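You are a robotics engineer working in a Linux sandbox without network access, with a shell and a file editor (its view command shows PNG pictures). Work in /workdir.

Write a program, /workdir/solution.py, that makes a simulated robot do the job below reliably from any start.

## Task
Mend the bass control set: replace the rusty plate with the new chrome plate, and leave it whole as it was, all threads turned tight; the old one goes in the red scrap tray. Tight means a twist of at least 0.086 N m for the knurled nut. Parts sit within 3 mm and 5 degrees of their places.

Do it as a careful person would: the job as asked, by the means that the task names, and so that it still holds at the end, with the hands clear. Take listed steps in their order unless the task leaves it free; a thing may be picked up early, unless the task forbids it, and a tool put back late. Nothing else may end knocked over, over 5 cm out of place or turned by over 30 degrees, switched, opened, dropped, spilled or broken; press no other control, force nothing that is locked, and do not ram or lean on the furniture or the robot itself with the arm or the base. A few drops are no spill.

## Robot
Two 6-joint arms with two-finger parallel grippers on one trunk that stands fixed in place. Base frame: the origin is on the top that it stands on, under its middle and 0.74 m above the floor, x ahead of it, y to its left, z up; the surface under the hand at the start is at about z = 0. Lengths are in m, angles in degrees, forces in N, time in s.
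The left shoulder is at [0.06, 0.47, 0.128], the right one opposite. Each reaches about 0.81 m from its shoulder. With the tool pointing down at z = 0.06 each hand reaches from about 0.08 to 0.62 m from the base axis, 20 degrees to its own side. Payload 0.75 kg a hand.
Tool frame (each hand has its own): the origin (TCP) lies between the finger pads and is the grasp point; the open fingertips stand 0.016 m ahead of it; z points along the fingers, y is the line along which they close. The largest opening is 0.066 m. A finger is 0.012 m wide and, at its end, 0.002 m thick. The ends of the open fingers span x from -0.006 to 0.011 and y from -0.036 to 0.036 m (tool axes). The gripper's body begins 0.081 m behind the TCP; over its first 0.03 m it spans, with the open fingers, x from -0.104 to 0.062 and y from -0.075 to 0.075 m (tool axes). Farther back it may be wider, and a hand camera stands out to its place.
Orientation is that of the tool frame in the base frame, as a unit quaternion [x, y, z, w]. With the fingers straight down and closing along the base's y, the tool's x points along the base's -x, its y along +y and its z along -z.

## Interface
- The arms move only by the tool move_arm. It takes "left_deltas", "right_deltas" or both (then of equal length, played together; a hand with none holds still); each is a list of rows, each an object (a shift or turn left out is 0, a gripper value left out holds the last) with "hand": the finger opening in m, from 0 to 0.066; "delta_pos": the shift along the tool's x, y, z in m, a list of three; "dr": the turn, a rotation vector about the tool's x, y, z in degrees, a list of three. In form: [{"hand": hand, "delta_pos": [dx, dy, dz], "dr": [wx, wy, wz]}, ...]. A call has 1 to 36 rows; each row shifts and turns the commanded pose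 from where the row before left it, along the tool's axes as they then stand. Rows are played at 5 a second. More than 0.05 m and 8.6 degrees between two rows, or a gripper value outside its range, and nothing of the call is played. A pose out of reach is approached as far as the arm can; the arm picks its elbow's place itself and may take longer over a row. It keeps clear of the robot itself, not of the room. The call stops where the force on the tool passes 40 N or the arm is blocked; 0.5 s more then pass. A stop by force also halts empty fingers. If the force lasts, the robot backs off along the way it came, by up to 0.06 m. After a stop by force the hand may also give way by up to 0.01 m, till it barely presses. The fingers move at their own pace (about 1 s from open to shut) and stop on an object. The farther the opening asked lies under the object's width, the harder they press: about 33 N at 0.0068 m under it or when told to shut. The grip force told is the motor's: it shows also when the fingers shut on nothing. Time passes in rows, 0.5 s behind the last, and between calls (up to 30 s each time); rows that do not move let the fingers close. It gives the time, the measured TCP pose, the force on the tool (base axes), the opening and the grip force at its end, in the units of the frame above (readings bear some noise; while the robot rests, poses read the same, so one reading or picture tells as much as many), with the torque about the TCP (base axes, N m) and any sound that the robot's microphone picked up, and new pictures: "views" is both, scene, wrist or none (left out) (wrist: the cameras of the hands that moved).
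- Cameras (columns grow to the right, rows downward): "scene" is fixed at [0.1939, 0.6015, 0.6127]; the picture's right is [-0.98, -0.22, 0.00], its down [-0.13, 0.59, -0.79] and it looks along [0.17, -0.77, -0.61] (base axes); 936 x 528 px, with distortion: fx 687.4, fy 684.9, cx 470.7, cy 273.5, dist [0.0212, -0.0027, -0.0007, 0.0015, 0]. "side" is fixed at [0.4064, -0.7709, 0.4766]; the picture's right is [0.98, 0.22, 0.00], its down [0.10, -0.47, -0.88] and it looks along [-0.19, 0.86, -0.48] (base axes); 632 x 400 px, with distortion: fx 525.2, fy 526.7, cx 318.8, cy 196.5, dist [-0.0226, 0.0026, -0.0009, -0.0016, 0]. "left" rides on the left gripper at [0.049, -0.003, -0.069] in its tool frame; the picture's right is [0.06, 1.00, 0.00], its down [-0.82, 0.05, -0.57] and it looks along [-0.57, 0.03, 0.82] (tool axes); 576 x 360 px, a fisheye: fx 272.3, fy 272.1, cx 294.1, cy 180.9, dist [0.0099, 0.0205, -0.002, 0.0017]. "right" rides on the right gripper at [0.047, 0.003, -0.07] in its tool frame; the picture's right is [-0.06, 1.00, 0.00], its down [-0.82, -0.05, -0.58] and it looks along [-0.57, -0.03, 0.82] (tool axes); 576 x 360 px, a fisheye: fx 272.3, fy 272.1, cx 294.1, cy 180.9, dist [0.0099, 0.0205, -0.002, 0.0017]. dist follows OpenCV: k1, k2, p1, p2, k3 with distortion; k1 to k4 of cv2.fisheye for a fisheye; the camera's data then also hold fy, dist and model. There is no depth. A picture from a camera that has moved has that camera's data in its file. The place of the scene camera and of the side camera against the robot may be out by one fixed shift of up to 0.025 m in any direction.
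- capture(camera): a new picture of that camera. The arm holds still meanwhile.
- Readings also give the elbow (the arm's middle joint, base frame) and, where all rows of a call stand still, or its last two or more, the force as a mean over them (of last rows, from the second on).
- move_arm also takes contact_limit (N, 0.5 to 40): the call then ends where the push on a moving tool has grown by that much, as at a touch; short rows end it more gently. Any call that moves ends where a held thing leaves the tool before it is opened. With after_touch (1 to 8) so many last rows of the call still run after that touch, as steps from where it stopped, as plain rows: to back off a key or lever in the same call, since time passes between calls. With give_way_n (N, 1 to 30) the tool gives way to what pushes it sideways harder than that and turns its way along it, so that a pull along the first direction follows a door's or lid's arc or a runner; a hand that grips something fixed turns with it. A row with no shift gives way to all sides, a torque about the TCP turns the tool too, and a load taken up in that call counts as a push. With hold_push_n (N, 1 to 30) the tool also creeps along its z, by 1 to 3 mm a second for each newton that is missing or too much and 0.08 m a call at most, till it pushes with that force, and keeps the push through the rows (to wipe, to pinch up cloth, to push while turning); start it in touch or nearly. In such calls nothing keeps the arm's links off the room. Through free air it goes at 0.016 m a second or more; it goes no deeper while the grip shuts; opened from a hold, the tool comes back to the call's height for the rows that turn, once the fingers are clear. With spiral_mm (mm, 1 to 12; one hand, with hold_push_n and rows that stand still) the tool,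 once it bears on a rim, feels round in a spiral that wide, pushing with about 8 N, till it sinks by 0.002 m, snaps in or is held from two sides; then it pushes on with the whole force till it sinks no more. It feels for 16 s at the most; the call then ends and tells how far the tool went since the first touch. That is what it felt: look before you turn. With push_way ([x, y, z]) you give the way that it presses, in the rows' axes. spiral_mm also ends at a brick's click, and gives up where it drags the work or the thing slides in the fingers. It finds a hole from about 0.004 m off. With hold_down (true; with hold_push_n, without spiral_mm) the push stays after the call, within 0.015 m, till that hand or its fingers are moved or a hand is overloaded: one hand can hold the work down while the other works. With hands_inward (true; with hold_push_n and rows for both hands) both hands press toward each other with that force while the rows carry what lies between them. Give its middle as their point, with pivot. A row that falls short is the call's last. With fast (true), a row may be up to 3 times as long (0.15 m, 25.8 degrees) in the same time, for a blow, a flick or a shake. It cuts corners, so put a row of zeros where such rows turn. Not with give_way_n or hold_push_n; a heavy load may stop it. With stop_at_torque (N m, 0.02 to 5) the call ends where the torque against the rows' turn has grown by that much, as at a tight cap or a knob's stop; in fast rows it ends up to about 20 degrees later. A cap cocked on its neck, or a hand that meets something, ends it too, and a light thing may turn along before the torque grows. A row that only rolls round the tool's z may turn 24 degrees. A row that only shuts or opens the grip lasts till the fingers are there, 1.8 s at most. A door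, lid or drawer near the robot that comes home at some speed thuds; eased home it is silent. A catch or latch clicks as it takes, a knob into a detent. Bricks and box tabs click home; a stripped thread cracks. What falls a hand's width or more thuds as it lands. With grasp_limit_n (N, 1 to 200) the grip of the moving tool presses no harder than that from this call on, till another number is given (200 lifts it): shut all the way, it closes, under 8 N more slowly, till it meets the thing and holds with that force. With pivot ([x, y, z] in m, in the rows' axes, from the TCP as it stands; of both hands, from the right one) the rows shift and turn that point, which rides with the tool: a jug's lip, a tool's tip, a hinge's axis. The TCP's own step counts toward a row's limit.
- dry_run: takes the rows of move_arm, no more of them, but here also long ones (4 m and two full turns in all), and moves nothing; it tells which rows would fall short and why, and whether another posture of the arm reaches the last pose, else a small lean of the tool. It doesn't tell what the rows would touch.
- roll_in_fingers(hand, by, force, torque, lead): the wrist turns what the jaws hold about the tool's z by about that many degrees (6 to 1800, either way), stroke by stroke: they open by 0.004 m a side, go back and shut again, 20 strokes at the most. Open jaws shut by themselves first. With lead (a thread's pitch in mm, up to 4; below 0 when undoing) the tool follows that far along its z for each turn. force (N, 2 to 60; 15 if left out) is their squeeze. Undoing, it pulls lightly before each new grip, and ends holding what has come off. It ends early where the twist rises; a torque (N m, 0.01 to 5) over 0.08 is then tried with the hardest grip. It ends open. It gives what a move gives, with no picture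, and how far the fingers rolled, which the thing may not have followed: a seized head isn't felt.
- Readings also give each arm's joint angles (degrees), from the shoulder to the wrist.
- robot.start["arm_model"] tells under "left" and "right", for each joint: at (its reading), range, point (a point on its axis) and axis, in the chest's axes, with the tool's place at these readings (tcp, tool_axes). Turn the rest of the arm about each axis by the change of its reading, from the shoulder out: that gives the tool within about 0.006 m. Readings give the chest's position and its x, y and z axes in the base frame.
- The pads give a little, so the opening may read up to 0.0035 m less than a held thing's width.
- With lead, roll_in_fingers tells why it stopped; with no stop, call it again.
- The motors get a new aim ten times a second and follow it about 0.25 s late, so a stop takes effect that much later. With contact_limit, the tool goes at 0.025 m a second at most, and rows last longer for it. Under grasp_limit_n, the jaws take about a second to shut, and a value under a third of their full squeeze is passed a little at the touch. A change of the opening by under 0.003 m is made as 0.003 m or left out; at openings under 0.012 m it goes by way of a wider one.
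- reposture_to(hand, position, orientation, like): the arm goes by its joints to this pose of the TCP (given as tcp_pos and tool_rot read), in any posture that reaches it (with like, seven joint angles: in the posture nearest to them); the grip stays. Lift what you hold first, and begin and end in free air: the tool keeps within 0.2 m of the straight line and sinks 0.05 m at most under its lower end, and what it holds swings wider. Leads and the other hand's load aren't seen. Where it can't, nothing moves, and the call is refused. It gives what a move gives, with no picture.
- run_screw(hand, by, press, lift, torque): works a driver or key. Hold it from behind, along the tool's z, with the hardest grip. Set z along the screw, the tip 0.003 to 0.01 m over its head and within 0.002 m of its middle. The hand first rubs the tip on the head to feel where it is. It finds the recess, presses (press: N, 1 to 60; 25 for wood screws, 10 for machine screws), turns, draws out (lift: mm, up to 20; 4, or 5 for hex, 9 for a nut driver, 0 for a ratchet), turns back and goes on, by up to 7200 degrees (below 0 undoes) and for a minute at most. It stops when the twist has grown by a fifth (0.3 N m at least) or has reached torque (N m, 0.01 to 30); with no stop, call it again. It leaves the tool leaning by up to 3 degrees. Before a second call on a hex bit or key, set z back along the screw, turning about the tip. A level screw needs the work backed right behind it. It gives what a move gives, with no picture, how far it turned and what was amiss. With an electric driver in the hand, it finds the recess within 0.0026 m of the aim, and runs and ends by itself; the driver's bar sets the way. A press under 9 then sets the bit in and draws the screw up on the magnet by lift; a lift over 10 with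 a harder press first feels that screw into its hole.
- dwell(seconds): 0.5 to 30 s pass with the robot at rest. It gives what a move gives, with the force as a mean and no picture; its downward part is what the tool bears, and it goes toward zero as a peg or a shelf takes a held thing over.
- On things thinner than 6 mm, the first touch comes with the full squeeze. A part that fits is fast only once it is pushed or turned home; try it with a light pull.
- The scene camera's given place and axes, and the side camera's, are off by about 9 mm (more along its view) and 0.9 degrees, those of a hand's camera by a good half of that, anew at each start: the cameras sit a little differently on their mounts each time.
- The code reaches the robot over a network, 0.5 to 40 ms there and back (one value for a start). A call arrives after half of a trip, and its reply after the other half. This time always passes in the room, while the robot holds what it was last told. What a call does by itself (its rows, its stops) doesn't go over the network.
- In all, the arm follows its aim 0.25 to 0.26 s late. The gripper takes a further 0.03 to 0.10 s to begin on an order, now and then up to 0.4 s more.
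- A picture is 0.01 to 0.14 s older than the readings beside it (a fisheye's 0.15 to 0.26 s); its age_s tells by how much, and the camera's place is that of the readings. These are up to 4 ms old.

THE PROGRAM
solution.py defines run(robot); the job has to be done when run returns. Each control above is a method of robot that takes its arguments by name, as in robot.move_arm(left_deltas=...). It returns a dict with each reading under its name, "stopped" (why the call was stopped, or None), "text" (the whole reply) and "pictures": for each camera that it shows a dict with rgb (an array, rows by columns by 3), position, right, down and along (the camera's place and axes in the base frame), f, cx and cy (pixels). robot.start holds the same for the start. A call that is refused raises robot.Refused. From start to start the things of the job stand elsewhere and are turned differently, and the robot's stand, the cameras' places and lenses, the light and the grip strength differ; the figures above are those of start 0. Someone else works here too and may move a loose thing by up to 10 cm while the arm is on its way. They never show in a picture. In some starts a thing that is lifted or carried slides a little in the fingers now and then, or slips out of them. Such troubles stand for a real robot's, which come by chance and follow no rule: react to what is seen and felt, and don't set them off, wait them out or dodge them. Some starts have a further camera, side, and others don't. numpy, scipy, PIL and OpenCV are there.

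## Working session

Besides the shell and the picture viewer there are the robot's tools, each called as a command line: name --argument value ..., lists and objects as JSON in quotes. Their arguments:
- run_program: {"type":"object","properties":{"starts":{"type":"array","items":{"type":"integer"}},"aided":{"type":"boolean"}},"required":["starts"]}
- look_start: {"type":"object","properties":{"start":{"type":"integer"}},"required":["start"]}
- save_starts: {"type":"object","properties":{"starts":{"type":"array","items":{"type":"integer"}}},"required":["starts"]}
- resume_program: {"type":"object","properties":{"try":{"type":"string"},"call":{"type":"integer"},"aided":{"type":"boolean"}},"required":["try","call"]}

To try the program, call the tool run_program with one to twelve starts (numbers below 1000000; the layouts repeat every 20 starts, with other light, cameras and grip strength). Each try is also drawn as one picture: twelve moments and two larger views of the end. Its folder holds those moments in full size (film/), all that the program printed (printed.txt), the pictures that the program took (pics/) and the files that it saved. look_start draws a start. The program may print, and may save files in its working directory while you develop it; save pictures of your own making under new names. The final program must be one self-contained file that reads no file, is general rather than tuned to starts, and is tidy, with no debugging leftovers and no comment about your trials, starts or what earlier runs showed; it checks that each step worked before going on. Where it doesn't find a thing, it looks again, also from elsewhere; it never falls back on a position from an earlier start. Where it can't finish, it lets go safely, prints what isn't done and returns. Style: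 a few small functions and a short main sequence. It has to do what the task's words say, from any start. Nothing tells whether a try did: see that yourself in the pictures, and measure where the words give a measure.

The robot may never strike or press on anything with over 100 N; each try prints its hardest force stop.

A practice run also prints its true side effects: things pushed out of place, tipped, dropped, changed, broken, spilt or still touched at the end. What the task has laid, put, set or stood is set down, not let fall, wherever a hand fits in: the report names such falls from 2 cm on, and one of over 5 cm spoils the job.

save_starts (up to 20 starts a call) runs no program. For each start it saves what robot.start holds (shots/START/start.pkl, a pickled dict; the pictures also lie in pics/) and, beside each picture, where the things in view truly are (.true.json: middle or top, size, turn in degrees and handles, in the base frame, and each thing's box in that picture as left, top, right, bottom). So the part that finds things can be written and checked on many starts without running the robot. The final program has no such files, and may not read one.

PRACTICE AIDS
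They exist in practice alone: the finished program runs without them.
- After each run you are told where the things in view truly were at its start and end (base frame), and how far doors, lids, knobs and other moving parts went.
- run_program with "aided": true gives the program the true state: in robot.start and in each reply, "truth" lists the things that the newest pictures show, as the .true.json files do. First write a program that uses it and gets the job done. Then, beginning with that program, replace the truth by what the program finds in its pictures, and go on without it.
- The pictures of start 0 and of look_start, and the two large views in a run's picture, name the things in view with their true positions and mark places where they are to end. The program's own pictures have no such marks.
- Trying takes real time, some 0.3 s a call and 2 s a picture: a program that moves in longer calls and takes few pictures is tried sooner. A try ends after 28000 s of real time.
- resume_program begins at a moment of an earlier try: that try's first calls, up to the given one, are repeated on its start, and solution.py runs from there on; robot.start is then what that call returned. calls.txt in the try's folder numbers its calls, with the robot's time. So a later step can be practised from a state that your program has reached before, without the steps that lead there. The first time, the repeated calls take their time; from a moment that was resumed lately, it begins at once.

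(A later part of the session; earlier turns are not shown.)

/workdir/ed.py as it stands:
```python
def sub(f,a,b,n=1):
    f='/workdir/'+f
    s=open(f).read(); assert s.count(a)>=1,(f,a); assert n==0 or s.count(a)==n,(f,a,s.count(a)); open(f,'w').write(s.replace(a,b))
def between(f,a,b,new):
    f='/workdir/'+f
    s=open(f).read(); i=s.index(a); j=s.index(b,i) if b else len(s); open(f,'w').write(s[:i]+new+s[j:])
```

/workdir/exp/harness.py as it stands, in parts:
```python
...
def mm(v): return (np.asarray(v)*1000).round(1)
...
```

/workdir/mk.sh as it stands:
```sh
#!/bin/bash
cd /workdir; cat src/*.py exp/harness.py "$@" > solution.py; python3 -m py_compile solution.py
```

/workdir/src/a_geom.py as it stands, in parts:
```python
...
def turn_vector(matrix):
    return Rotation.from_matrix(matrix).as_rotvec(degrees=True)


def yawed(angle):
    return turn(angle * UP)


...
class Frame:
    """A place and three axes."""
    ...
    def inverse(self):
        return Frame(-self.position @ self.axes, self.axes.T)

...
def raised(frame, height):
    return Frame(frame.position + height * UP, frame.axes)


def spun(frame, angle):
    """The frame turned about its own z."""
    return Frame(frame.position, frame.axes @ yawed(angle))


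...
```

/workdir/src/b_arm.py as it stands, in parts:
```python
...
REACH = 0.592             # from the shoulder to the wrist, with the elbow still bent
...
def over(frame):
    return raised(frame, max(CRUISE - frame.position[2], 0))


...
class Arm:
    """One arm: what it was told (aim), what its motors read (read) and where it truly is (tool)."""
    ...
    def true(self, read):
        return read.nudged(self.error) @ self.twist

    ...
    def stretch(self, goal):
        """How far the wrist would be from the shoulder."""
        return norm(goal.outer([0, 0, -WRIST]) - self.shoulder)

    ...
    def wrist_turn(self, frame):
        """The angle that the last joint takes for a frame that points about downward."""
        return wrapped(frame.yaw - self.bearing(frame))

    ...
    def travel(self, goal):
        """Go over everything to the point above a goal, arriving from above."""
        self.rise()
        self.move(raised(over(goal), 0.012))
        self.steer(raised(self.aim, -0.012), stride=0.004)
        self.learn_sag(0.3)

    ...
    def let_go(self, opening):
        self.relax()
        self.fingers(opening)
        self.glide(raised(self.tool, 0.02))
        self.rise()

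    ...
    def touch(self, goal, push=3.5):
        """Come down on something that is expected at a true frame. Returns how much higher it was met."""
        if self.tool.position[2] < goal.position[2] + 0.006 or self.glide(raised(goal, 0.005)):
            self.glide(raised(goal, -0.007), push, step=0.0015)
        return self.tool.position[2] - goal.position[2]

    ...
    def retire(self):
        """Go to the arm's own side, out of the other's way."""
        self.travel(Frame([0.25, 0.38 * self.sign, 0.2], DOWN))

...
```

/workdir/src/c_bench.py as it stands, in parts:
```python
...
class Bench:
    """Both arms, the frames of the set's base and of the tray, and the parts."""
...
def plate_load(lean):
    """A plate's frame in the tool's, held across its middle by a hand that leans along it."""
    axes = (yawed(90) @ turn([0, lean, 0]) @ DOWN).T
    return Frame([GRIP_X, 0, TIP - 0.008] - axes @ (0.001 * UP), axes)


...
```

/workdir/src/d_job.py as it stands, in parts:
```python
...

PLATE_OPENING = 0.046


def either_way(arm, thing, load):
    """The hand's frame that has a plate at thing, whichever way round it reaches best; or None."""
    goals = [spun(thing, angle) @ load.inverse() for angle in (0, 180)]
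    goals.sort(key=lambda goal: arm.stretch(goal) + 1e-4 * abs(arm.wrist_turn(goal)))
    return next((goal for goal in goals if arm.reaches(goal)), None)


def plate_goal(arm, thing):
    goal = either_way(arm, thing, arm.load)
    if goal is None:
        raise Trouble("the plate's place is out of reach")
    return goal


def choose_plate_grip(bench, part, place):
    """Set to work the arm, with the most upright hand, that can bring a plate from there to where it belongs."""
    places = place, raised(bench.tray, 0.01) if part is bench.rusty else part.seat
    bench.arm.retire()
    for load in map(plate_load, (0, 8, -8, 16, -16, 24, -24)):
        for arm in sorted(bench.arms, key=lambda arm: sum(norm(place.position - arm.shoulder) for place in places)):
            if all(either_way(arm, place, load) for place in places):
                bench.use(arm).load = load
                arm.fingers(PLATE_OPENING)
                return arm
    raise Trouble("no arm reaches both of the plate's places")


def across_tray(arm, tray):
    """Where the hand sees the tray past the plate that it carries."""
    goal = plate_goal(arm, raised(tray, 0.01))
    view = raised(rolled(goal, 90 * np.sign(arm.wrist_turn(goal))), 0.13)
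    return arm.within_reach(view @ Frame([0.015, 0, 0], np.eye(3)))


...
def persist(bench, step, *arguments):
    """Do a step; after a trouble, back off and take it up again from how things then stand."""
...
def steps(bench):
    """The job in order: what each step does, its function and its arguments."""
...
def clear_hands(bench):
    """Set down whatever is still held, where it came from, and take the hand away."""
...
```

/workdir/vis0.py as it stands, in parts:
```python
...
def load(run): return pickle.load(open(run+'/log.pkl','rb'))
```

```bash
cd /workdir && for s in 92:1287 93:1387 98:1094; do r=${s%:*}; n=${s#*:}; echo "== $r"; awk -v n=$n '$1>=n-40 && $1<=n+45' runs/064_start$r/trace.txt | grep "find \|grasp\|touch\|!!\|search" | cut -c1-120 | head -9; done; echo; grep -c ">> search" runs/064_start*/trace.txt; grep -B2 -A2 ">> search" runs/064_start102/trace.txt | cut -c1-120
cat > tq.py <<'E'
import sys,glob,re
for f in sorted(glob.glob('/workdir/runs/%s_start*/trace.txt'%sys.argv[1])):
    s=open(f).read(); out=[]
    for blk in s.split('>> tighten_nut')[1:]:
        blk=blk.split('>> fit_nut')[0].split('>> carry')[0]
        t=[(int(a),float(b)) for a,b in re.findall(r'roll (-?\d+) tz (-?[\d.]+)',blk)]
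        tz=[b for a,b in t]; med=sorted(tz)[len(tz)//2]
        out.append('%4d deg %s'%(270+sum(a for a,b in t),' '.join('%.2f'%(x-med) for x in tz[-3:])))
    print(f.split('/')[3],' | '.join(out))
E
python3 tq.py 064
```

```text
== 92
1258       find nut r8 [267.5  85.9   0. ] [0.  0.  0.7] d [ 0.  -0.8] s 0.86
1271       touch 0.6
1287       grasp False l tip [268.1  85.2   0.7] F [ 0. -2. -0.] w 0.0
1287       !! pick_up Trouble('the fingers missed the nut')
1311         find nut r30 [294.7  98.7   0. ] [0.  0.  0.8] d [27.2 12. ] s -0.46
1311         >> search
1326           find nut r140 [169.9  85.9   0. ] [0.  0.  0.8] d [-97.6  -0.8] s 0.88
1331         find nut r30 [173.1  86.7   0. ] [0.  0.  0.8] d [3.2 0.8] s 0.66
== 93
1359       touch -0.8
1387       grasp False l tip [255.   73.5   1. ] F [ 3. -5.  1.] w 0.0
1387       !! pick_up Trouble('the fingers missed the nut')
1410         find nut r30 [284.1  83.1   0. ] [ 0.   0.  -0.1] d [28.   9.6] s -0.15
1410         >> search
1425           find nut r140 [292.1  84.7   0. ] [ 0.   0.  -0.1] d [36.  11.2] s 0.66
1430         find nut r30 [294.5  80.7   0. ] [ 0.   0.  -0.1] d [ 2.4 -4. ] s 0.87
== 98
1064       find nut r8 [289.5 149.3   0. ] [ 0.   0.  -0.3] d [-0.8  0. ] s 0.86
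1078       touch -0.0
1094       grasp False l tip [289.9 148.8   0.6] F [-2. -1. -0.] w 0.0
1094       !! pick_up Trouble('the fingers missed the nut')
1116         find nut r30 [319.1 149.3   0. ] [ 0.   0.  -0.4] d [29.6  0.8] s -0.46
1116         >> search
1131           find nut r140 [224.7 154.1   0. ] [ 0.   0.  -0.4] d [-64.8   5.6] s 0.80
1136         find nut r30 [221.5 149.3   0. ] [ 0.   0.  -0.4] d [-3.2 -4.8] s 0.74

runs/064_start101/trace.txt:0
runs/064_start102/trace.txt:1
runs/064_start90/trace.txt:0
runs/064_start91/trace.txt:0
runs/064_start92/trace.txt:1
runs/064_start93/trace.txt:1
runs/064_start94/trace.txt:0
runs/064_start95/trace.txt:0
runs/064_start96/trace.txt:0
runs/064_start97/trace.txt:0
runs/064_start98/trace.txt:1
runs/064_start99/trace.txt:0
1861     >> hover
1866       find knob r30 [332.1  64.2   0. ] [ 0.   0.  -0.2] d [29.6 -2.4] s -0.16
1866       >> search
1881         find knob r140 [213.7  95.4   0. ] [ 0.   0.  -0.2] d [-88.8  28.8] s 0.89
1886       find knob r30 [217.7  94.6   0. ] [ 0.   0.  -0.2] d [ 4.  -0.8] s 0.99
064_start101 2200 deg 0.12 0.22 0.30 | 2260 deg 0.12 0.18 0.21 | 2200 deg 0.07 0.19 0.19
064_start102 2190 deg 0.03 0.11 0.25 | 2200 deg 0.13 0.17 0.34 | 2210 deg 0.10 0.22 0.29
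064_start90 2490 deg 0.16 0.17 0.28 | 2260 deg 0.13 0.15 0.25 | 2230 deg 0.02 0.06 0.27
064_start91 2200 deg 0.07 0.18 0.25 | 2200 deg 0.09 0.16 0.21 | 2430 deg 0.12 0.12 0.21
064_start92 2200 deg -0.03 0.09 0.28 | 2260 deg 0.10 0.16 0.18 | 2240 deg 0.10 0.24 0.31
064_start93 2200 deg -0.03 0.18 0.24 | 2200 deg 0.11 0.13 0.25 | 2210 deg 0.12 0.20 0.28
064_start94 2200 deg 0.06 0.19 0.25 | 2200 deg 0.07 0.15 0.25 | 2350 deg 0.12 0.21 0.33
064_start95 2210 deg 0.11 0.20 0.21 | 2250 deg 0.11 0.11 0.19 | 2210 deg 0.11 0.19 0.29
064_start96 2200 deg 0.11 0.13 0.20 | 2200 deg 0.03 0.15 0.20 | 2200 deg 0.10 0.13 0.21
064_start97 2240 deg 0.08 0.15 0.27 | 2420 deg 0.06 0.15 0.24 | 2210 deg 0.14 0.16 0.29
064_start98 2220 deg 0.12 0.14 0.29 | 2200 deg 0.09 0.21 0.25 | 2190 deg 0.07 0.19 0.28
064_start99 2200 deg 0.06 0.11 0.24 | 2210 deg 0.08 0.24 0.28 | 2200 deg 0.07 0.16 0.23
```

```bash
cd /workdir && ls shots/5000 shots/5000/pics 2>/dev/null | head -20; cat > lay.py <<'E'
import json,glob,numpy as np
def layouts():
    out=[]
    for s in range(5000,5020):
        T={}
        for f in glob.glob('/workdir/shots/%d/**/*.true.json'%s,recursive=True):
            j=json.load(open(f)); j=j if isinstance(j,list) else j.get('things',j)
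            for t in j: T.setdefault(t['name'],t)
        out.append(T)
    return out
if __name__=='__main__':
    L=layouts(); print(L[0]['chrome plate'])
E
python3 lay.py
```

```text
shots/5000:
pics
start.pkl

shots/5000/pics:
000_left.json
000_left.png
000_left.true.json
000_right.json
000_right.png
000_right.true.json
000_scene.json
000_scene.png
000_scene.true.json
000_side.json
000_side.png
000_side.true.json
{'name': 'chrome plate', 'centre': [0.268, 0.137, 0.019], 'size': [0.16, 0.032, 0.002], 'yaw': -23.0, 'tilt': 0, 'foot_top_z': [0.018, 0.02], 'box': [216, 287, 268, 348]}
```

```bash
cd /workdir && python3 - <<'E'
from lay import *
L=layouts()
print(sorted({k for T in L for k in T}))
for i,T in enumerate(L):
    b=np.array(T['rusty plate']['centre'][:2]); s='%2d base %s'%(i,b)
    for n in('chrome plate','scrap tray','leaflet'):
        if n in T:
            c=np.array(T[n]['centre'][:2]); d=c-b
            s+=' | %s %5.3f %6.3f rel %6.3f %6.3f r %.3f yaw %4d'%(n[:4],*c,*d,np.hypot(*d),T[n]['yaw'])
    print(s)
print(L[0]['scrap tray'])
E
```

```text
['chrome plate', 'dome knob', 'ferrite bar', 'keeper bar', 'knurled nut', 'leaflet', 'plate rest', 'red scrap tray', 'ribbed board', 'rusty plate', 'scrap tray']
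 0 base [ 0.366 -0.04 ] | chro 0.268  0.137 rel -0.098  0.177 r 0.202 yaw  -23 | scra 0.318 -0.256 rel -0.048 -0.216 r 0.221 yaw  -88 | leaf 0.608  0.037 rel  0.242  0.077 r 0.254 yaw  -94
 1 base [0.316 0.01 ] | chro 0.405  0.202 rel  0.089  0.192 r 0.212 yaw   32 | scra 0.223 -0.042 rel -0.093 -0.052 r 0.107 yaw    5 | leaf 0.492 -0.111 rel  0.176 -0.121 r 0.214 yaw  -82
 2 base [0.366 0.06 ] | chro 0.242  0.136 rel -0.124  0.076 r 0.145 yaw  -10 | scra 0.340 -0.152 rel -0.026 -0.212 r 0.214 yaw  -96 | leaf 0.588  0.034 rel  0.222 -0.026 r 0.224 yaw  -89
 3 base [0.316 0.01 ] | chro 0.340  0.235 rel  0.024  0.225 r 0.226 yaw  -22 | scra 0.361 -0.218 rel  0.045 -0.228 r 0.232 yaw -111 | leaf 0.562  0.090 rel  0.246  0.080 r 0.259 yaw  -93
 4 base [0.266 0.06 ] | chro 0.296  0.291 rel  0.030  0.231 r 0.233 yaw  -29 | scra 0.298 -0.105 rel  0.032 -0.165 r 0.168 yaw   82 | leaf 0.549  0.128 rel  0.283  0.068 r 0.291 yaw  -90
 5 base [ 0.266 -0.04 ] | chro 0.319  0.135 rel  0.053  0.175 r 0.183 yaw  -33 | scra 0.227 -0.277 rel -0.039 -0.237 r 0.240 yaw  -87 | leaf 0.529 -0.047 rel  0.263 -0.007 r 0.263 yaw  -86
 6 base [ 0.316 -0.04 ] | chro 0.331  0.147 rel  0.015  0.187 r 0.188 yaw  -19 | scra 0.292 -0.256 rel -0.024 -0.216 r 0.217 yaw  -88 | leaf 0.598 -0.103 rel  0.282 -0.063 r 0.289 yaw  -91
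 7 base [0.266 0.06 ] | chro 0.222  0.254 rel -0.044  0.194 r 0.199 yaw    7 | scra 0.156 -0.040 rel -0.110 -0.100 r 0.149 yaw -166 | leaf 0.522 -0.043 rel  0.256 -0.103 r 0.276 yaw  -97
 8 base [0.366 0.06 ] | chro 0.244  0.131 rel -0.122  0.071 r 0.141 yaw   15 | scra 0.282 -0.167 rel -0.084 -0.227 r 0.242 yaw  -58 | leaf 0.631  0.032 rel  0.265 -0.028 r 0.266 yaw  -86
 9 base [0.366 0.06 ] | chro 0.267  0.197 rel -0.099  0.137 r 0.169 yaw    3 | scra 0.255 -0.150 rel -0.111 -0.210 r 0.238 yaw  -95 | leaf 0.623  0.012 rel  0.257 -0.048 r 0.261 yaw  -84
10 base [ 0.366 -0.04 ] | chro 0.345  0.151 rel -0.021  0.191 r 0.192 yaw   -5 | scra 0.294 -0.248 rel -0.072 -0.208 r 0.220 yaw -100 | leaf 0.609  0.017 rel  0.243  0.057 r 0.250 yaw  -84
11 base [0.316 0.01 ] | chro 0.228  0.195 rel -0.088  0.185 r 0.205 yaw   38 | scra 0.306 -0.162 rel -0.010 -0.172 r 0.172 yaw  -81 | leaf 0.542  0.091 rel  0.226  0.081 r 0.240 yaw  -94
12 base [0.366 0.11 ] | chro 0.283  0.270 rel -0.083  0.160 r 0.180 yaw   22 | scra 0.461  0.079 rel  0.095 -0.031 r 0.100 yaw  170 | leaf 0.636  0.106 rel  0.270 -0.004 r 0.270 yaw  -90
13 base [0.366 0.06 ] | chro 0.414  0.293 rel  0.048  0.233 r 0.238 yaw   24 | scra 0.369 -0.138 rel  0.003 -0.198 r 0.198 yaw  -58 | leaf 0.632  0.099 rel  0.266  0.039 r 0.269 yaw  -91
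14 base [0.266 0.01 ] | chro 0.129  0.092 rel -0.137  0.082 r 0.160 yaw  -15 | scra 0.295 -0.193 rel  0.029 -0.203 r 0.205 yaw  -94 | leaf 0.480  0.091 rel  0.214  0.081 r 0.229 yaw  -86
15 base [0.366 0.06 ] | chro 0.310  0.283 rel -0.056  0.223 r 0.230 yaw  -35 | scra 0.340 -0.166 rel -0.026 -0.226 r 0.227 yaw  -90 | leaf 0.602  0.089 rel  0.236  0.029 r 0.238 yaw  -89
16 base [ 0.316 -0.04 ] | chro 0.289  0.198 rel -0.027  0.238 r 0.240 yaw   20 | scra 0.338 -0.219 rel  0.022 -0.179 r 0.180 yaw -105 | leaf 0.589  0.067 rel  0.273  0.107 r 0.293 yaw  -91
17 base [0.316 0.01 ] | chro 0.331  0.159 rel  0.015  0.149 r 0.150 yaw    0 | scra 0.227 -0.177 rel -0.089 -0.187 r 0.207 yaw -105 | leaf 0.581 -0.087 rel  0.265 -0.097 r 0.282 yaw  -95
18 base [0.366 0.06 ] | chro 0.378  0.251 rel  0.012  0.191 r 0.191 yaw   19 | scra 0.299 -0.156 rel -0.067 -0.216 r 0.226 yaw  -62 | leaf 0.601  0.039 rel  0.235 -0.021 r 0.236 yaw  -88
19 base [0.266 0.01 ] | chro 0.144  0.181 rel -0.122  0.171 r 0.210 yaw    5 | scra 0.217 -0.156 rel -0.049 -0.166 r 0.173 yaw -120 | leaf 0.480  0.039 rel  0.214  0.029 r 0.216 yaw  -84
{'name': 'scrap tray', 'centre': [0.318, -0.256, 0.014], 'size': [0.085, 0.21, 0.028], 'yaw': -88.0, 'tilt': 0, 'foot_top_z': [0.0, 0.028], 'box': [332, 204, 446, 255]}
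```

```bash
cd /workdir && cat > reach_sim.py <<'E'
import glob,sys
exec(''.join(open(f).read() for f in sorted(glob.glob('/workdir/src/*.py'))))
def mk(side):
    a=Arm.__new__(Arm); a.sign=1 if side=='left' else -1; a.side=side; a.shoulder=np.array([.06,.47*a.sign,.128]); return a
A=[mk('left'),mk('right')]
def ok(a,pl,load): return any(a.stretch(over(g))<=REACH and abs(a.wrist_turn(g))<=150 for g in [spun(pl,x)@load.inverse() for x in(0,180)])
def lean(places,leans=(0,8,-8,16,-16,24,-24)):
    for l in leans:
        for a in A:
            if all(ok(a,p,plate_load(l)) for p in places): return abs(l),a.side[0]
    return 99,'-'
rng=np.random.default_rng(0); u=rng.uniform
from collections import Counter
if __name__=='__main__':
  for bx in(.266,.316,.366):
    for by in(-.09,-.04,.01,.06,.11):
        C={'tray':Counter(),'chr':Counter()}
        for i in range(100):
            e=np.r_[rng.normal(0,.003),rng.normal(0,.005),0]
            seat=Frame(e+[bx,by,.034],np.eye(3))
            r,d=u(.165,.245),np.radians(u(-120,-78))
            tray=Frame(e+[bx+r*np.cos(d),by+r*np.sin(d),.01],yawed(u(-122,-58)))
            C['tray'][lean([seat,tray])[0]]+=1
            r,d=u(.145,.24),np.radians(u(65,150))
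            ch=Frame(e+[bx+r*np.cos(d),by+r*np.sin(d),.018],yawed(90+u(-38,38)))
            C['chr'][lean([seat,ch])[0]]+=1
        print(bx,by,*[(k,sorted(v.items())) for k,v in C.items()])
E
python3 reach_sim.py; grep -h "choose_plate_grip" -A12 runs/064_start93/trace.txt | grep -m3 "glide\|correct" | cut -c1-150
```

```text
0.266 -0.09 ('tray', [(0, 100)]) ('chr', [(0, 57), (8, 15), (16, 28)])
0.266 -0.04 ('tray', [(0, 100)]) ('chr', [(0, 100)])
0.266 0.01 ('tray', [(0, 100)]) ('chr', [(0, 100)])
0.266 0.06 ('tray', [(0, 18), (8, 82)]) ('chr', [(0, 100)])
0.266 0.11 ('tray', [(0, 26), (8, 10), (16, 53), (24, 11)]) ('chr', [(0, 100)])
0.316 -0.09 ('tray', [(0, 100)]) ('chr', [(0, 49), (8, 6), (16, 36), (24, 9)])
0.316 -0.04 ('tray', [(0, 100)]) ('chr', [(0, 19), (8, 81)])
0.316 0.01 ('tray', [(0, 100)]) ('chr', [(0, 100)])
0.316 0.06 ('tray', [(8, 63), (16, 37)]) ('chr', [(0, 100)])
0.316 0.11 ('tray', [(0, 12), (8, 8), (16, 17), (24, 62), (99, 1)]) ('chr', [(0, 100)])
0.366 -0.09 ('tray', [(0, 100)]) ('chr', [(0, 32), (8, 5), (16, 4), (24, 57), (99, 2)])
0.366 -0.04 ('tray', [(0, 100)]) ('chr', [(0, 13), (8, 45), (16, 42)])
0.366 0.01 ('tray', [(0, 46), (8, 54)]) ('chr', [(0, 100)])
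0.366 0.06 ('tray', [(16, 97), (24, 3)]) ('chr', [(0, 100)])
0.366 0.11 ('tray', [(0, 4), (8, 3), (16, 13), (24, 12), (99, 68)]) ('chr', [(0, 100)])
 818       correct r [ 0.4 -4.1 -1.9 -0.6 -0.9 -0.2 -4.9]
 839     glide True miss [ 1.1 -0.7 -0.2  0.9 -0.5 -0.4] r tip [367.1  57.3  27.2] F [4. 7. 2.] w 46.5
 856     glide True miss [-0.9 -1.2  0.9 -1.1  0.8  0.4] r tip [365.1  56.4  55.1] F [-2. -3. -4.] w 31.1
```

```bash
cd /workdir && cat > exp/reach.py <<'E'

def main(robot):
    from collections import Counter
    bench=Bench(robot); rng=np.random.default_rng(1); u=rng.uniform
    for a in bench.arms: a.retire()
    def lean(places):
        for l in (0,8,-8,16,-16,24,-24,32,-32):
            for a in bench.arms:
                if all(either_way(a,p,plate_load(l)) for p in places): return l,a.side[0]
        return 99,'-'
    for bx in(.266,.366):
      for by in(-.09,-.04,.01,.06,.11):
        C={'tray':Counter(),'front':Counter(),'chr':Counter()}; bad=[]
        for i in range(10):
            seat=Frame([bx,by,.034],np.eye(3))
            r,d=u(.165,.245),np.radians(u(-120,-78))
            P={'tray':Frame([bx+r*np.cos(d),by+r*np.sin(d),.01],yawed(u(-122,-58)))}
            P['front']=Frame([bx+rng.choice([-1,-1,1])*u(.093,.12),by+u(-.12,.03),.01],yawed(u(-15,15)))
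            r,d=u(.145,.22),np.radians(u(115,150) if bx<.3 else u(65,150))
            P['chr']=Frame([max(bx+r*np.cos(d),.12),by+r*np.sin(d),.018],yawed(90+u(-38,38)))
            for k,p in P.items():
                l=lean([seat,p]); C[k][abs(l[0])]+=1
                if l[0]==99: bad.append((k,mm(p.position[:2]).astype(int).tolist(),int(p.yaw)))
        print(bx,by,*[(k,sorted(v.items())) for k,v in C.items()],bad)
E
./mk.sh exp/reach.py
```

```text
(no output)
```

run_program --starts '[0]' --aided true

```text
start 0: the program ran to its end; ended at 38 s after 1246 calls; force stops 0; side effects: none; picture: runs/065_start0/film.png
truly, at the start (base frame, m): chrome plate middle [0.268, 0.137, 0.019], turned -23.0 degrees; knurled nut middle [0.366, 0.012, 0.039], turned -90.0 degrees; dome knob middle [0.366, 0.012, 0.053], turned -90.0 degrees; knurled nut middle [0.366, -0.04, 0.039], turned -90.0 degrees; dome knob middle [0.366, -0.04, 0.053], turned -90.0 degrees; knurled nut middle [0.366, -0.092, 0.039], turned -90.0 degrees; dome knob middle [0.366, -0.092, 0.053], turned -90.0 degrees; rusty plate middle [0.366, -0.04, 0.035], turned -90.0 degrees; red scrap tray top [0.318, -0.256, 0.004], turned -88.0 degrees; scrap tray middle [0.318, -0.256, 0.014], turned -88.0 degrees; plate rest middle [0.268, 0.137, 0.009], turned -113.0 degrees; leaflet middle [0.608, 0.037, 0.133], turned -94.0 degrees; ferrite bar middle [0.296, -0.48, 0.018], turned -90.0 degrees; keeper bar middle [0.351, -0.48, 0.018], turned -90.0 degrees; ribbed board middle [0.351, -0.48, 0.007], turned -90.0 degrees; keeper bar middle [0.406, -0.48, 0.018], turned -90.0 degrees
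truly, at the end (base frame, m): chrome plate middle [0.268, 0.137, 0.019], turned -23.0 degrees; knurled nut middle [0.366, 0.012, 0.039], turned -90.0 degrees; dome knob middle [0.366, 0.012, 0.053], turned -90.0 degrees; knurled nut middle [0.366, -0.04, 0.039], turned -90.0 degrees; dome knob middle [0.366, -0.04, 0.053], turned -90.0 degrees; knurled nut middle [0.366, -0.092, 0.039], turned -90.0 degrees; dome knob middle [0.366, -0.092, 0.053], turned -90.0 degrees; rusty plate middle [0.366, -0.04, 0.035], turned -90.0 degrees; red scrap tray top [0.318, -0.256, 0.004], turned -88.0 degrees; ferrite bar middle [0.296, -0.48, 0.018], turned -90.0 degrees; keeper bar middle [0.351, -0.48, 0.018], turned -90.0 degrees; scrap tray middle [0.318, -0.256, 0.014], turned -88.0 degrees; ribbed board middle [0.351, -0.48, 0.007], turned -90.0 degrees; keeper bar middle [0.406, -0.48, 0.018], turned -90.0 degrees; plate rest middle [0.268, 0.137, 0.009], turned -113.0 degrees; pickup base middle [0.291, -0.66, 0.023], turned -90.0 degrees
0.266 -0.09 ('tray', [(0, 10)]) ('front', [(0, 9), (8, 1)]) ('chr', [(0, 2), (8, 2), (16, 6)]) []
0.266 -0.04 ('tray', [(0, 10)]) ('front', [(0, 10)]) ('chr', [(0, 3), (8, 3), (16, 4)]) []
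0.266 0.01 ('tray', [(0, 10)]) ('front', [(0, 7), (8, 1), (16, 2)]) ('chr', [(0, 8), (8, 2)]) []
0.266 0.06 ('tray', [(8, 10)]) ('front', [(0, 1), (8, 4), (16, 4), (24, 1)]) ('chr', [(0, 9), (8, 1)]) []
0.266 0.11 ('tray', [(0, 1), (16, 9)]) ('front', [(0, 9), (16, 1)]) ('chr', [(0, 10)]) []
0.366 -0.09 ('tray', [(0, 10)]) ('front', [(0, 9), (8, 1)]) ('chr', [(0, 2), (24, 8)]) []
0.366 -0.04 ('tray', [(0, 10)]) ('front', [(0, 8), (8, 1), (16, 1)]) ('chr', [(16, 10)]) []
0.366 0.01 ('tray', [(8, 10)]) ('front', [(0, 2), (8, 7), (16, 1)]) ('chr', [(0, 10)]) []
0.366 0.06 ('tray', [(16, 10)]) ('front', [(0, 6), (8, 1), (16, 3)]) ('chr', [(0, 10)]) []
0.366 0.11 ('tray', [(8, 1), (16, 1), (32, 8)]) ('front', [(0, 7), (8, 1), (16, 2)]) ('chr', [(0, 10)]) []
calls 1246 real 115
```

```bash
cd /workdir && python3 - <<'E'
from ed import *
sub('src/d_job.py','''PLATE_OPENING = 0.046
''','''PLATE_OPENING = 0.046
PLATE_LEANS = 0, 8, -8, 16, -16, 24, -24, 32, -32
''')
sub('src/d_job.py','map(plate_load, (0, 8, -8, 16, -16, 24, -24))','map(plate_load, PLATE_LEANS)')
E
cat > exp/lean.py <<'E'

def main(robot):
    global PLATE_LEANS
    bench=Bench(robot); persist(bench,survey); S=steps(bench)
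    for _,*s in S[:6]: persist(bench,*s)
    far=bench.base.position[1]>.09
    PLATE_LEANS=32,-32
    if far:
        real=bench.tray; bench.tray=Frame([.33,-.12,0],yawed(-95))
        persist(bench,take,bench.rusty); arm=bench.arm; g=plate_goal(arm,raised(bench.tray,.002)); arm.travel(across_tray(arm,bench.tray)); arm.travel(g); print('touch',arm.touch(g)); arm.let_go(.038)
    else: persist(bench,*S[6][1:])
    print(bench.arm.side,turn_vector(bench.arm.load.axes@plate_load(0).axes.T).round())
    PLATE_LEANS=(24,-24) if int(bench.chrome.place.position[0]*1e4)%3 else (32,-32)
    persist(bench,*S[7][1:]); print(bench.arm.side,turn_vector(bench.arm.load.axes@plate_load(0).axes.T).round()); clear_hands(bench)
E
./mk.sh exp/lean.py
```

```text
(no output)
```

run_program --starts '[2,9,12,13,0,10]' --aided true

```text
start 2: the program ran to its end; ended at 1289 s after 1321 calls; force stops 0; side effects: none; picture: runs/066_start2/film.png
truly, at the start (base frame, m): chrome plate middle [0.242, 0.136, 0.019], turned -10.0 degrees; knurled nut middle [0.366, 0.112, 0.039], turned -90.0 degrees; dome knob middle [0.366, 0.112, 0.053], turned -90.0 degrees; knurled nut middle [0.366, 0.06, 0.039], turned -90.0 degrees; dome knob middle [0.366, 0.06, 0.053], turned -90.0 degrees; knurled nut middle [0.366, 0.008, 0.039], turned -90.0 degrees; dome knob middle [0.366, 0.008, 0.053], turned -90.0 degrees; rusty plate middle [0.366, 0.06, 0.035], turned -90.0 degrees; red scrap tray top [0.34, -0.152, 0.004], turned -96.0 degrees; plate rest middle [0.242, 0.136, 0.009], turned -100.0 degrees; scrap tray middle [0.34, -0.152, 0.014], turned -96.0 degrees; leaflet middle [0.588, 0.034, 0.133], turned -89.0 degrees; keeper bar middle [0.351, -0.38, 0.018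], turned -90.0 degrees; ferrite bar middle [0.296, -0.38, 0.018], turned -90.0 degrees; keeper bar middle [0.406, -0.38, 0.018], turned -90.0 degrees; ribbed board middle [0.351, -0.38, 0.007], turned -90.0 degrees
truly, at the end (base frame, m): chrome plate middle [0.366, 0.06, 0.035], turned -90.0 degrees; knurled nut middle [0.309, 0.187, 0.003], turned 59.0 degrees; dome knob middle [0.37, 0.2, 0.009], turned -89.0 degrees; knurled nut middle [0.255, 0.034, 0.003], turned 115.0 degrees; dome knob middle [0.294, 0.056, 0.009], turned -89.0 degrees; knurled nut middle [0.278, -0.039, 0.003], turned 113.0 degrees; dome knob middle [0.294, 0.005, 0.009], turned -89.0 degrees; rusty plate middle [0.339, -0.163, 0.005], turned 174.0 degrees; red scrap tray top [0.338, -0.158, 0.004], turned -94.0 degrees; ferrite bar middle [0.296, -0.38, 0.018], turned -90.0 degrees; keeper bar middle [0.351, -0.38, 0.018], turned -90.0 degrees; ribbed board middle [0.351, -0.38, 0.007], turned -90.0 degrees; keeper bar middle [0.406, -0.38, 0.018], turned -90.0 degrees; pickup base middle [0.291, -0.56, 0.023], turned -90.0 degrees; plate rest middle [0.242, 0.136, 0.009], turned -100.0 degrees; pickup shell middle [0.411, -0.56, 0.011], turned -90.0 degrees
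right [  0. -32.   0.]
1009  did not go over shafts; 1045  did not go over shafts; 1103  did not go over shafts; 1151  did not go over shafts; 1200  did not go over shafts; 1236  did not go over shafts; left [ -1. -32.  -0.]
calls 1321 real 878

start 9: the program ran to its end; ended at 1173 s after 1131 calls; force stops 0; side effects: none; picture: runs/066_start9/film.png
truly, at the start (base frame, m): chrome plate middle [0.267, 0.197, 0.019], turned 3.0 degrees; knurled nut middle [0.366, 0.112, 0.039], turned -90.0 degrees; dome knob middle [0.366, 0.112, 0.053], turned -90.0 degrees; knurled nut middle [0.366, 0.06, 0.039], turned -90.0 degrees; dome knob middle [0.366, 0.06, 0.053], turned -90.0 degrees; knurled nut middle [0.366, 0.008, 0.039], turned -90.0 degrees; dome knob middle [0.366, 0.008, 0.053], turned -90.0 degrees; rusty plate middle [0.366, 0.06, 0.035], turned -90.0 degrees; red scrap tray top [0.255, -0.15, 0.004], turned -95.0 degrees; scrap tray middle [0.255, -0.15, 0.014], turned -95.0 degrees; plate rest middle [0.267, 0.197, 0.009], turned -87.0 degrees; leaflet middle [0.623, 0.011, 0.133], turned -84.0 degrees; keeper bar middle [0.351, -0.38, 0.018], turned -90.0 degrees; ferrite bar middle [0.296, -0.38, 0.018], turned -90.0 degrees; keeper bar middle [0.406, -0.38, 0.018], turned -90.0 degrees; ribbed board middle [0.351, -0.38, 0.007], turned -90.0 degrees
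truly, at the end (base frame, m): chrome plate middle [0.366, 0.06, 0.035], turned -90.0 degrees; knurled nut middle [0.259, 0.14, 0.003], turned 64.0 degrees; dome knob middle [0.299, 0.111, 0.009], turned -90.0 degrees; knurled nut middle [0.261, 0.086, 0.003], turned 113.0 degrees; dome knob middle [0.294, 0.058, 0.009], turned -90.0 degrees; knurled nut middle [0.274, -0.035, 0.003], turned 113.0 degrees; dome knob middle [0.298, 0.006, 0.009], turned -90.0 degrees; rusty plate middle [0.254, -0.136, 0.005], turned 176.0 degrees; red scrap tray top [0.255, -0.145, 0.004], turned -97.0 degrees; ferrite bar middle [0.296, -0.38, 0.018], turned -90.0 degrees; keeper bar middle [0.351, -0.38, 0.018], turned -90.0 degrees; ribbed board middle [0.351, -0.38, 0.007], turned -90.0 degrees; keeper bar middle [0.406, -0.38, 0.018], turned -90.0 degrees; pickup base middle [0.291, -0.56, 0.023], turned -90.0 degrees; plate rest middle [0.267, 0.197, 0.009], turned -87.0 degrees; pickup shell middle [0.411, -0.56, 0.011], turned -90.0 degrees
right [  0. -32.   0.]
left [ -0. -24.   0.]
calls 1131 real 805

start 12: the program ran to its end; ended at 1108 s after 1083 calls; force stops 0; side effects: none; picture: runs/066_start12/film.png
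truly, at the start (base frame, m): chrome plate middle [0.283, 0.27, 0.019], turned 22.0 degrees; knurled nut middle [0.366, 0.162, 0.039], turned -90.0 degrees; dome knob middle [0.366, 0.162, 0.053], turned -90.0 degrees; knurled nut middle [0.366, 0.11, 0.039], turned -90.0 degrees; dome knob middle [0.366, 0.11, 0.053], turned -90.0 degrees; knurled nut middle [0.366, 0.058, 0.039], turned -90.0 degrees; dome knob middle [0.366, 0.058, 0.053], turned -90.0 degrees; rusty plate middle [0.366, 0.11, 0.035], turned -90.0 degrees; red scrap tray top [0.461, 0.08, 0.004], turned 170.0 degrees; plate rest middle [0.283, 0.27, 0.009], turned -68.0 degrees; scrap tray middle [0.461, 0.08, 0.014], turned 170.0 degrees; leaflet middle [0.636, 0.106, 0.133], turned -90.0 degrees; ferrite bar middle [0.296, -0.33, 0.018], turned -90.0 degrees; keeper bar middle [0.351, -0.33, 0.018], turned -90.0 degrees; ribbed board middle [0.351, -0.33, 0.007], turned -90.0 degrees; keeper bar middle [0.406, -0.33, 0.018], turned -90.0 degrees
truly, at the end (base frame, m): chrome plate middle [0.366, 0.11, 0.035], turned -90.0 degrees; knurled nut middle [0.297, 0.203, 0.003], turned 67.0 degrees; dome knob middle [0.297, 0.158, 0.009], turned -90.0 degrees; knurled nut middle [0.259, 0.131, 0.003], turned 66.0 degrees; dome knob middle [0.299, 0.107, 0.009], turned -90.0 degrees; knurled nut middle [0.299, 0.006, 0.003], turned 111.0 degrees; dome knob middle [0.299, 0.053, 0.009], turned -91.0 degrees; rusty plate middle [0.331, -0.131, 0.001], turned -6.0 degrees; red scrap tray top [0.461, 0.08, 0.004], turned 170.0 degrees; ferrite bar middle [0.296, -0.33, 0.018], turned -90.0 degrees; pickup base middle [0.291, -0.51, 0.023], turned -90.0 degrees; keeper bar middle [0.351, -0.33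, 0.018], turned -90.0 degrees; ribbed board middle [0.351, -0.33, 0.007], turned -90.0 degrees; plate rest middle [0.283, 0.27, 0.009], turned -68.0 degrees; keeper bar middle [0.406, -0.33, 0.018], turned -90.0 degrees; pickup shell middle [0.411, -0.51, 0.011], turned -90.0 degrees
touch 0.017993742559937465
right [  0. -32.   0.]
left [  0. -25.   0.]
calls 1083 real 758

start 13: the program ran to its end; ended at 1619 s after 1621 calls; force stops 0; side effects: none; picture: runs/066_start13/film.png
truly, at the start (base frame, m): chrome plate middle [0.414, 0.293, 0.019], turned 24.0 degrees; knurled nut middle [0.366, 0.112, 0.039], turned -90.0 degrees; dome knob middle [0.366, 0.112, 0.053], turned -90.0 degrees; knurled nut middle [0.366, 0.06, 0.039], turned -90.0 degrees; dome knob middle [0.366, 0.06, 0.053], turned -90.0 degrees; knurled nut middle [0.366, 0.008, 0.039], turned -90.0 degrees; dome knob middle [0.366, 0.008, 0.053], turned -90.0 degrees; rusty plate middle [0.366, 0.06, 0.035], turned -90.0 degrees; red scrap tray top [0.369, -0.138, 0.004], turned -58.0 degrees; scrap tray middle [0.369, -0.138, 0.014], turned -58.0 degrees; plate rest middle [0.414, 0.293, 0.009], turned -66.0 degrees; leaflet middle [0.632, 0.099, 0.133], turned -91.0 degrees; keeper bar middle [0.351, -0.38, 0.018], turned -90.0 degrees; ferrite bar middle [0.296, -0.38, 0.018], turned -90.0 degrees; keeper bar middle [0.406, -0.38, 0.018], turned -90.0 degrees; ribbed board middle [0.351, -0.38, 0.007], turned -90.0 degrees
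truly, at the end (base frame, m): chrome plate middle [0.366, 0.061, 0.035], turned -90.0 degrees; knurled nut middle [0.289, 0.155, 0.003], turned 68.0 degrees; dome knob middle [0.294, 0.111, 0.009], turned -90.0 degrees; knurled nut middle [0.263, 0.027, 0.003], turned 113.0 degrees; dome knob middle [0.296, 0.056, 0.009], turned -89.0 degrees; knurled nut middle [0.269, -0.03, 0.003], turned 113.0 degrees; dome knob middle [0.3, 0.005, 0.009], turned -114.0 degrees; rusty plate middle [0.37, -0.135, 0.005], turned 33.0 degrees; red scrap tray top [0.37, -0.134, 0.004], turned -58.0 degrees; ferrite bar middle [0.296, -0.38, 0.018], turned -90.0 degrees; keeper bar middle [0.351, -0.38, 0.018], turned -90.0 degrees; ribbed board middle [0.351, -0.38, 0.007], turned -90.0 degrees; keeper bar middle [0.406, -0.38, 0.018], turned -90.0 degrees; pickup base middle [0.291, -0.56, 0.023], turned -90.0 degrees; plate rest middle [0.413, 0.293, 0.009], turned -66.0 degrees; pickup shell middle [0.411, -0.56, 0.011], turned -90.0 degrees
right [  0. -32.   0.]
1125  does not lie on pots; 1185  is not between fingers; 1265  did not lie free; 1355  slipped out of fingers; 1412  is not between fingers; left [ -1. -32.   0.]
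calls 1621 real 1002

start 0: the program ran to its end; ended at 1061 s after 1019 calls; force stops 0; side effects: none; picture: runs/066_start0/film.png
truly, at the start (base frame, m): chrome plate middle [0.268, 0.137, 0.019], turned -23.0 degrees; knurled nut middle [0.366, 0.012, 0.039], turned -90.0 degrees; dome knob middle [0.366, 0.012, 0.053], turned -90.0 degrees; knurled nut middle [0.366, -0.04, 0.039], turned -90.0 degrees; dome knob middle [0.366, -0.04, 0.053], turned -90.0 degrees; knurled nut middle [0.366, -0.092, 0.039], turned -90.0 degrees; dome knob middle [0.366, -0.092, 0.053], turned -90.0 degrees; rusty plate middle [0.366, -0.04, 0.035], turned -90.0 degrees; red scrap tray top [0.318, -0.256, 0.004], turned -88.0 degrees; scrap tray middle [0.318, -0.256, 0.014], turned -88.0 degrees; plate rest middle [0.268, 0.137, 0.009], turned -113.0 degrees; leaflet middle [0.608, 0.037, 0.133], turned -94.0 degrees; ferrite bar middle [0.296, -0.48, 0.018], turned -90.0 degrees; keeper bar middle [0.351, -0.48, 0.018], turned -90.0 degrees; ribbed board middle [0.351, -0.48, 0.007], turned -90.0 degrees; keeper bar middle [0.406, -0.48, 0.018], turned -90.0 degrees
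truly, at the end (base frame, m): chrome plate middle [0.366, -0.04, 0.035], turned -90.0 degrees; knurled nut middle [0.292, 0.055, 0.003], turned 111.0 degrees; dome knob middle [0.296, 0.012, 0.009], turned -66.0 degrees; knurled nut middle [0.26, -0.017, 0.003], turned -22.0 degrees; dome knob middle [0.298, -0.04, 0.009], turned -89.0 degrees; knurled nut middle [0.298, -0.133, 0.003], turned -22.0 degrees; dome knob middle [0.299, -0.088, 0.009], turned -90.0 degrees; rusty plate middle [0.316, -0.256, 0.005], turned -177.0 degrees; red scrap tray top [0.319, -0.259, 0.004], turned -88.0 degrees; ferrite bar middle [0.296, -0.48, 0.018], turned -90.0 degrees; keeper bar middle [0.351, -0.48, 0.018], turned -90.0 degrees; scrap tray middle [0.319, -0.259, 0.014], turned -88.0 degrees; ribbed board middle [0.351, -0.48, 0.007], turned -90.0 degrees; keeper bar middle [0.406, -0.48, 0.018], turned -90.0 degrees; plate rest middle [0.268, 0.137, 0.009], turned -112.0 degrees; pickup base middle [0.291, -0.66, 0.023], turned -90.0 degrees
right [  0. -32.   0.]
left [  0. -24.   0.]
calls 1019 real 755

start 10: the program ran to its end; ended at 1073 s after 1057 calls; force stops 0; side effects: cp plate is still touched; picture: runs/066_start10/film.png
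truly, at the start (base frame, m): chrome plate middle [0.345, 0.151, 0.019], turned -5.0 degrees; knurled nut middle [0.366, 0.012, 0.039], turned -90.0 degrees; dome knob middle [0.366, 0.012, 0.053], turned -90.0 degrees; knurled nut middle [0.366, -0.04, 0.039], turned -90.0 degrees; dome knob middle [0.366, -0.04, 0.053], turned -90.0 degrees; knurled nut middle [0.366, -0.092, 0.039], turned -90.0 degrees; dome knob middle [0.366, -0.092, 0.053], turned -90.0 degrees; rusty plate middle [0.366, -0.04, 0.035], turned -90.0 degrees; red scrap tray top [0.294, -0.248, 0.004], turned -100.0 degrees; plate rest middle [0.345, 0.151, 0.009], turned -95.0 degrees; scrap tray middle [0.294, -0.248, 0.014], turned -100.0 degrees; leaflet middle [0.609, 0.017, 0.133], turned -84.0 degrees; ferrite bar middle [0.296, -0.48, 0.018], turned -90.0 degrees; keeper bar middle [0.351, -0.48, 0.018], turned -90.0 degrees; ribbed board middle [0.351, -0.48, 0.007], turned -90.0 degrees; keeper bar middle [0.406, -0.48, 0.018], turned -90.0 degrees
truly, at the end (base frame, m): chrome plate middle [0.34, 0.153, 0.097], turned -5.0 degrees; knurled nut middle [0.294, 0.051, 0.003], turned 113.0 degrees; dome knob middle [0.297, 0.007, 0.009], turned -90.0 degrees; knurled nut middle [0.257, -0.057, 0.003], turned -22.0 degrees; dome knob middle [0.297, -0.035, 0.009], turned -89.0 degrees; knurled nut middle [0.367, -0.17, 0.003], turned -22.0 degrees; dome knob middle [0.297, -0.09, 0.009], turned -89.0 degrees; rusty plate middle [0.294, -0.249, 0.005], turned 171.0 degrees; red scrap tray top [0.294, -0.25, 0.004], turned -100.0 degrees; plate rest middle [0.345, 0.15, 0.009], turned -95.0 degrees; ferrite bar middle [0.296, -0.48, 0.018], turned -90.0 degrees; keeper bar middle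 [0.351, -0.48, 0.018], turned -90.0 degrees; scrap tray middle [0.294, -0.25, 0.014], turned -100.0 degrees; ribbed board middle [0.351, -0.48, 0.007], turned -90.0 degrees; keeper bar middle [0.406, -0.48, 0.018], turned -90.0 degrees; leaflet middle [0.609, 0.017, 0.133], turned -84.0 degrees
right [  0. -32.   0.]
1011 plate's place is out of reac; 1017 plate's place is out of reac; 1022 plate's place is out of reac; 1027 plate's place is out of reac; 1032 plate's place is out of reac; 1037 plate's place is out of reac; 1042 plate's place is out of reac; 1047 plate's place is out of reac; 1052 plate's place is out of reac; 1057 plate's place is out of reac; END Trouble("the plate's place is out of reach")
calls 1057 real 779
```

```bash
cd /workdir && awk '$1>=925 && $1<=1012' runs/066_start10/trace.txt | cut -c1-210 | tail -22; echo; awk '/>> lift_plate/{f=1} f{print} /carry chrome/{exit}' runs/066_start12/trace.txt | cut -c1-190 | head -24
```

```text
 930     glide False miss [ 0.9  0.2  4.9  0.  -0.3  0.2] r tip [ 298.2 -267.4    2.1] F [-1.  0.  9.] w 31.0
 930     touch -2.1
 944     glide True miss [-1.4 -0.5  0.5 -0.7  0.7 -0.1] r tip [ 297.5 -266.3   23.1] F [ 0.  0. -7.] w 38.1
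 947     find rusty plate r30 [ 292.  -268.5    0. ] [ 0.   0.  77.6] d [-2. -2.] s 0.83
 947 >> carry chrome plate-46.7
 947   >> pick_up_plate chrome plate-46.7
 947     >> choose_plate_grip chrome plate-46.7
 954     >> hover
 959       find chrome plate r30 [337.1 143.3  18. ] [ 0.   0.  83.4] d [-8. -4.] s 0.92
 964       find chrome plate r30 [335.1 141.3  18. ] [ 0.   0.  83.4] d [-2. -2.] s 0.90
 967     fit_outline [ 1.  -2.1 -1.5] [ 2.9  0.  -1. ] d [ 1.  -2.1 -1.5  2.9  0.  -1. ] q 0.71
 981     glide True miss [-1.  -0.8 -0.3 -0.3 -0.1 -0.2] l tip [340.2 140.6  40.2] F [ 1. -2.  4.] w 45.8
 983     fit_outline [ 0.2 -0.2  0.8] [-0.4  0.   0. ] d [ 0.2 -0.2  0.8 -0.4  0.   0. ] q 0.74
 994     glide True miss [-0.2 -1.9  0.6  0.3  0.3 -0.3] l tip [341.2 139.8  11.8] F [-1.  1.  3.] w 45.8
 999     grasp True l tip [341.4 138.6  11.5] F [-0. -1.  1.] w 31.0
1008     glide True miss [-0.6  1.1 -0.5  0.7  0.6 -0.1] l tip [340.7 139.9  25.9] F [-0. -1. -6.] w 31.0
1010     fit_outline [ 2.3 -0.1  9.5] [-24.6 -25.4  88. ] d [-0.1 -0.1  0.6  0.3  0.1  0.6] q 0.59
1010   >> seat_chrome_plate chrome plate-46.7
1011     [dry] left hand would fall short: row 1, 2 (row 1: joint 5 at its end (1 is at the shoulder); short by 0.018 m and 24.0 degrees; another posture of the arm reaches th
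1011     !! seat_chrome_plate Trouble("the plate's place is out of reach")
1011 >> back_off

 788 >> lift_plate rusty plate118.1
 788   >> choose_plate_grip rusty plate118.1
 797   >> approach
 801     fit_base [38 32 36] d [-1.3 -2.   1.7 -0.4  0.1 -1. ]
 801     correct r [-3.8 18.8  3.   1.8 -2.4 -1.4 -2.6]
 828   glide True miss [-2.   1.  -0.4  1.7 -1.   0.7] r tip [366.  123.7  28.1] F [-0. -0.  3.] w 46.4
 833   grasp True r tip [367.6 121.6  26.6] F [-1. -3.  0.] w 31.0
 847   glide True miss [-1.8 -0.1  2.1 -1.2  0.7  0.3] r tip [365.6 121.2  56.4] F [ 1.  2. -6.] w 31.0
 848 [dry] right hand would fall short: row 1, 2, 3 (row 1: the arm is stretched; short by 0.079 m and 89.0 degrees; another posture of the arm reaches the last pose)
 850 [dry] right hand would fall short: row 1, 2, 3 (row 1: the arm is stretched; short by 0.079 m and 89.0 degrees; another posture of the arm reaches the last pose)
 853 [move_arm] right hand out of reach, approached as far as the arm can: row 7 (row 7: the arm is stretched; short by 0.004 m and 4.0 degrees)
 876 glide False miss [ 0.4 -0.1 13.   1.3 -1.3 -0.1] r tip [ 326.4 -119.5   14. ] F [ 2. -0. 10.] w 31.0
 876 touch 18.0
 892 glide True miss [-0.8 -0.3  0.2 -0.4  0.5  0.3] r tip [ 326.4 -117.7   33.9] F [ 1.  1. -4.] w 38.1
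 893 >> carry chrome plate118.1
```

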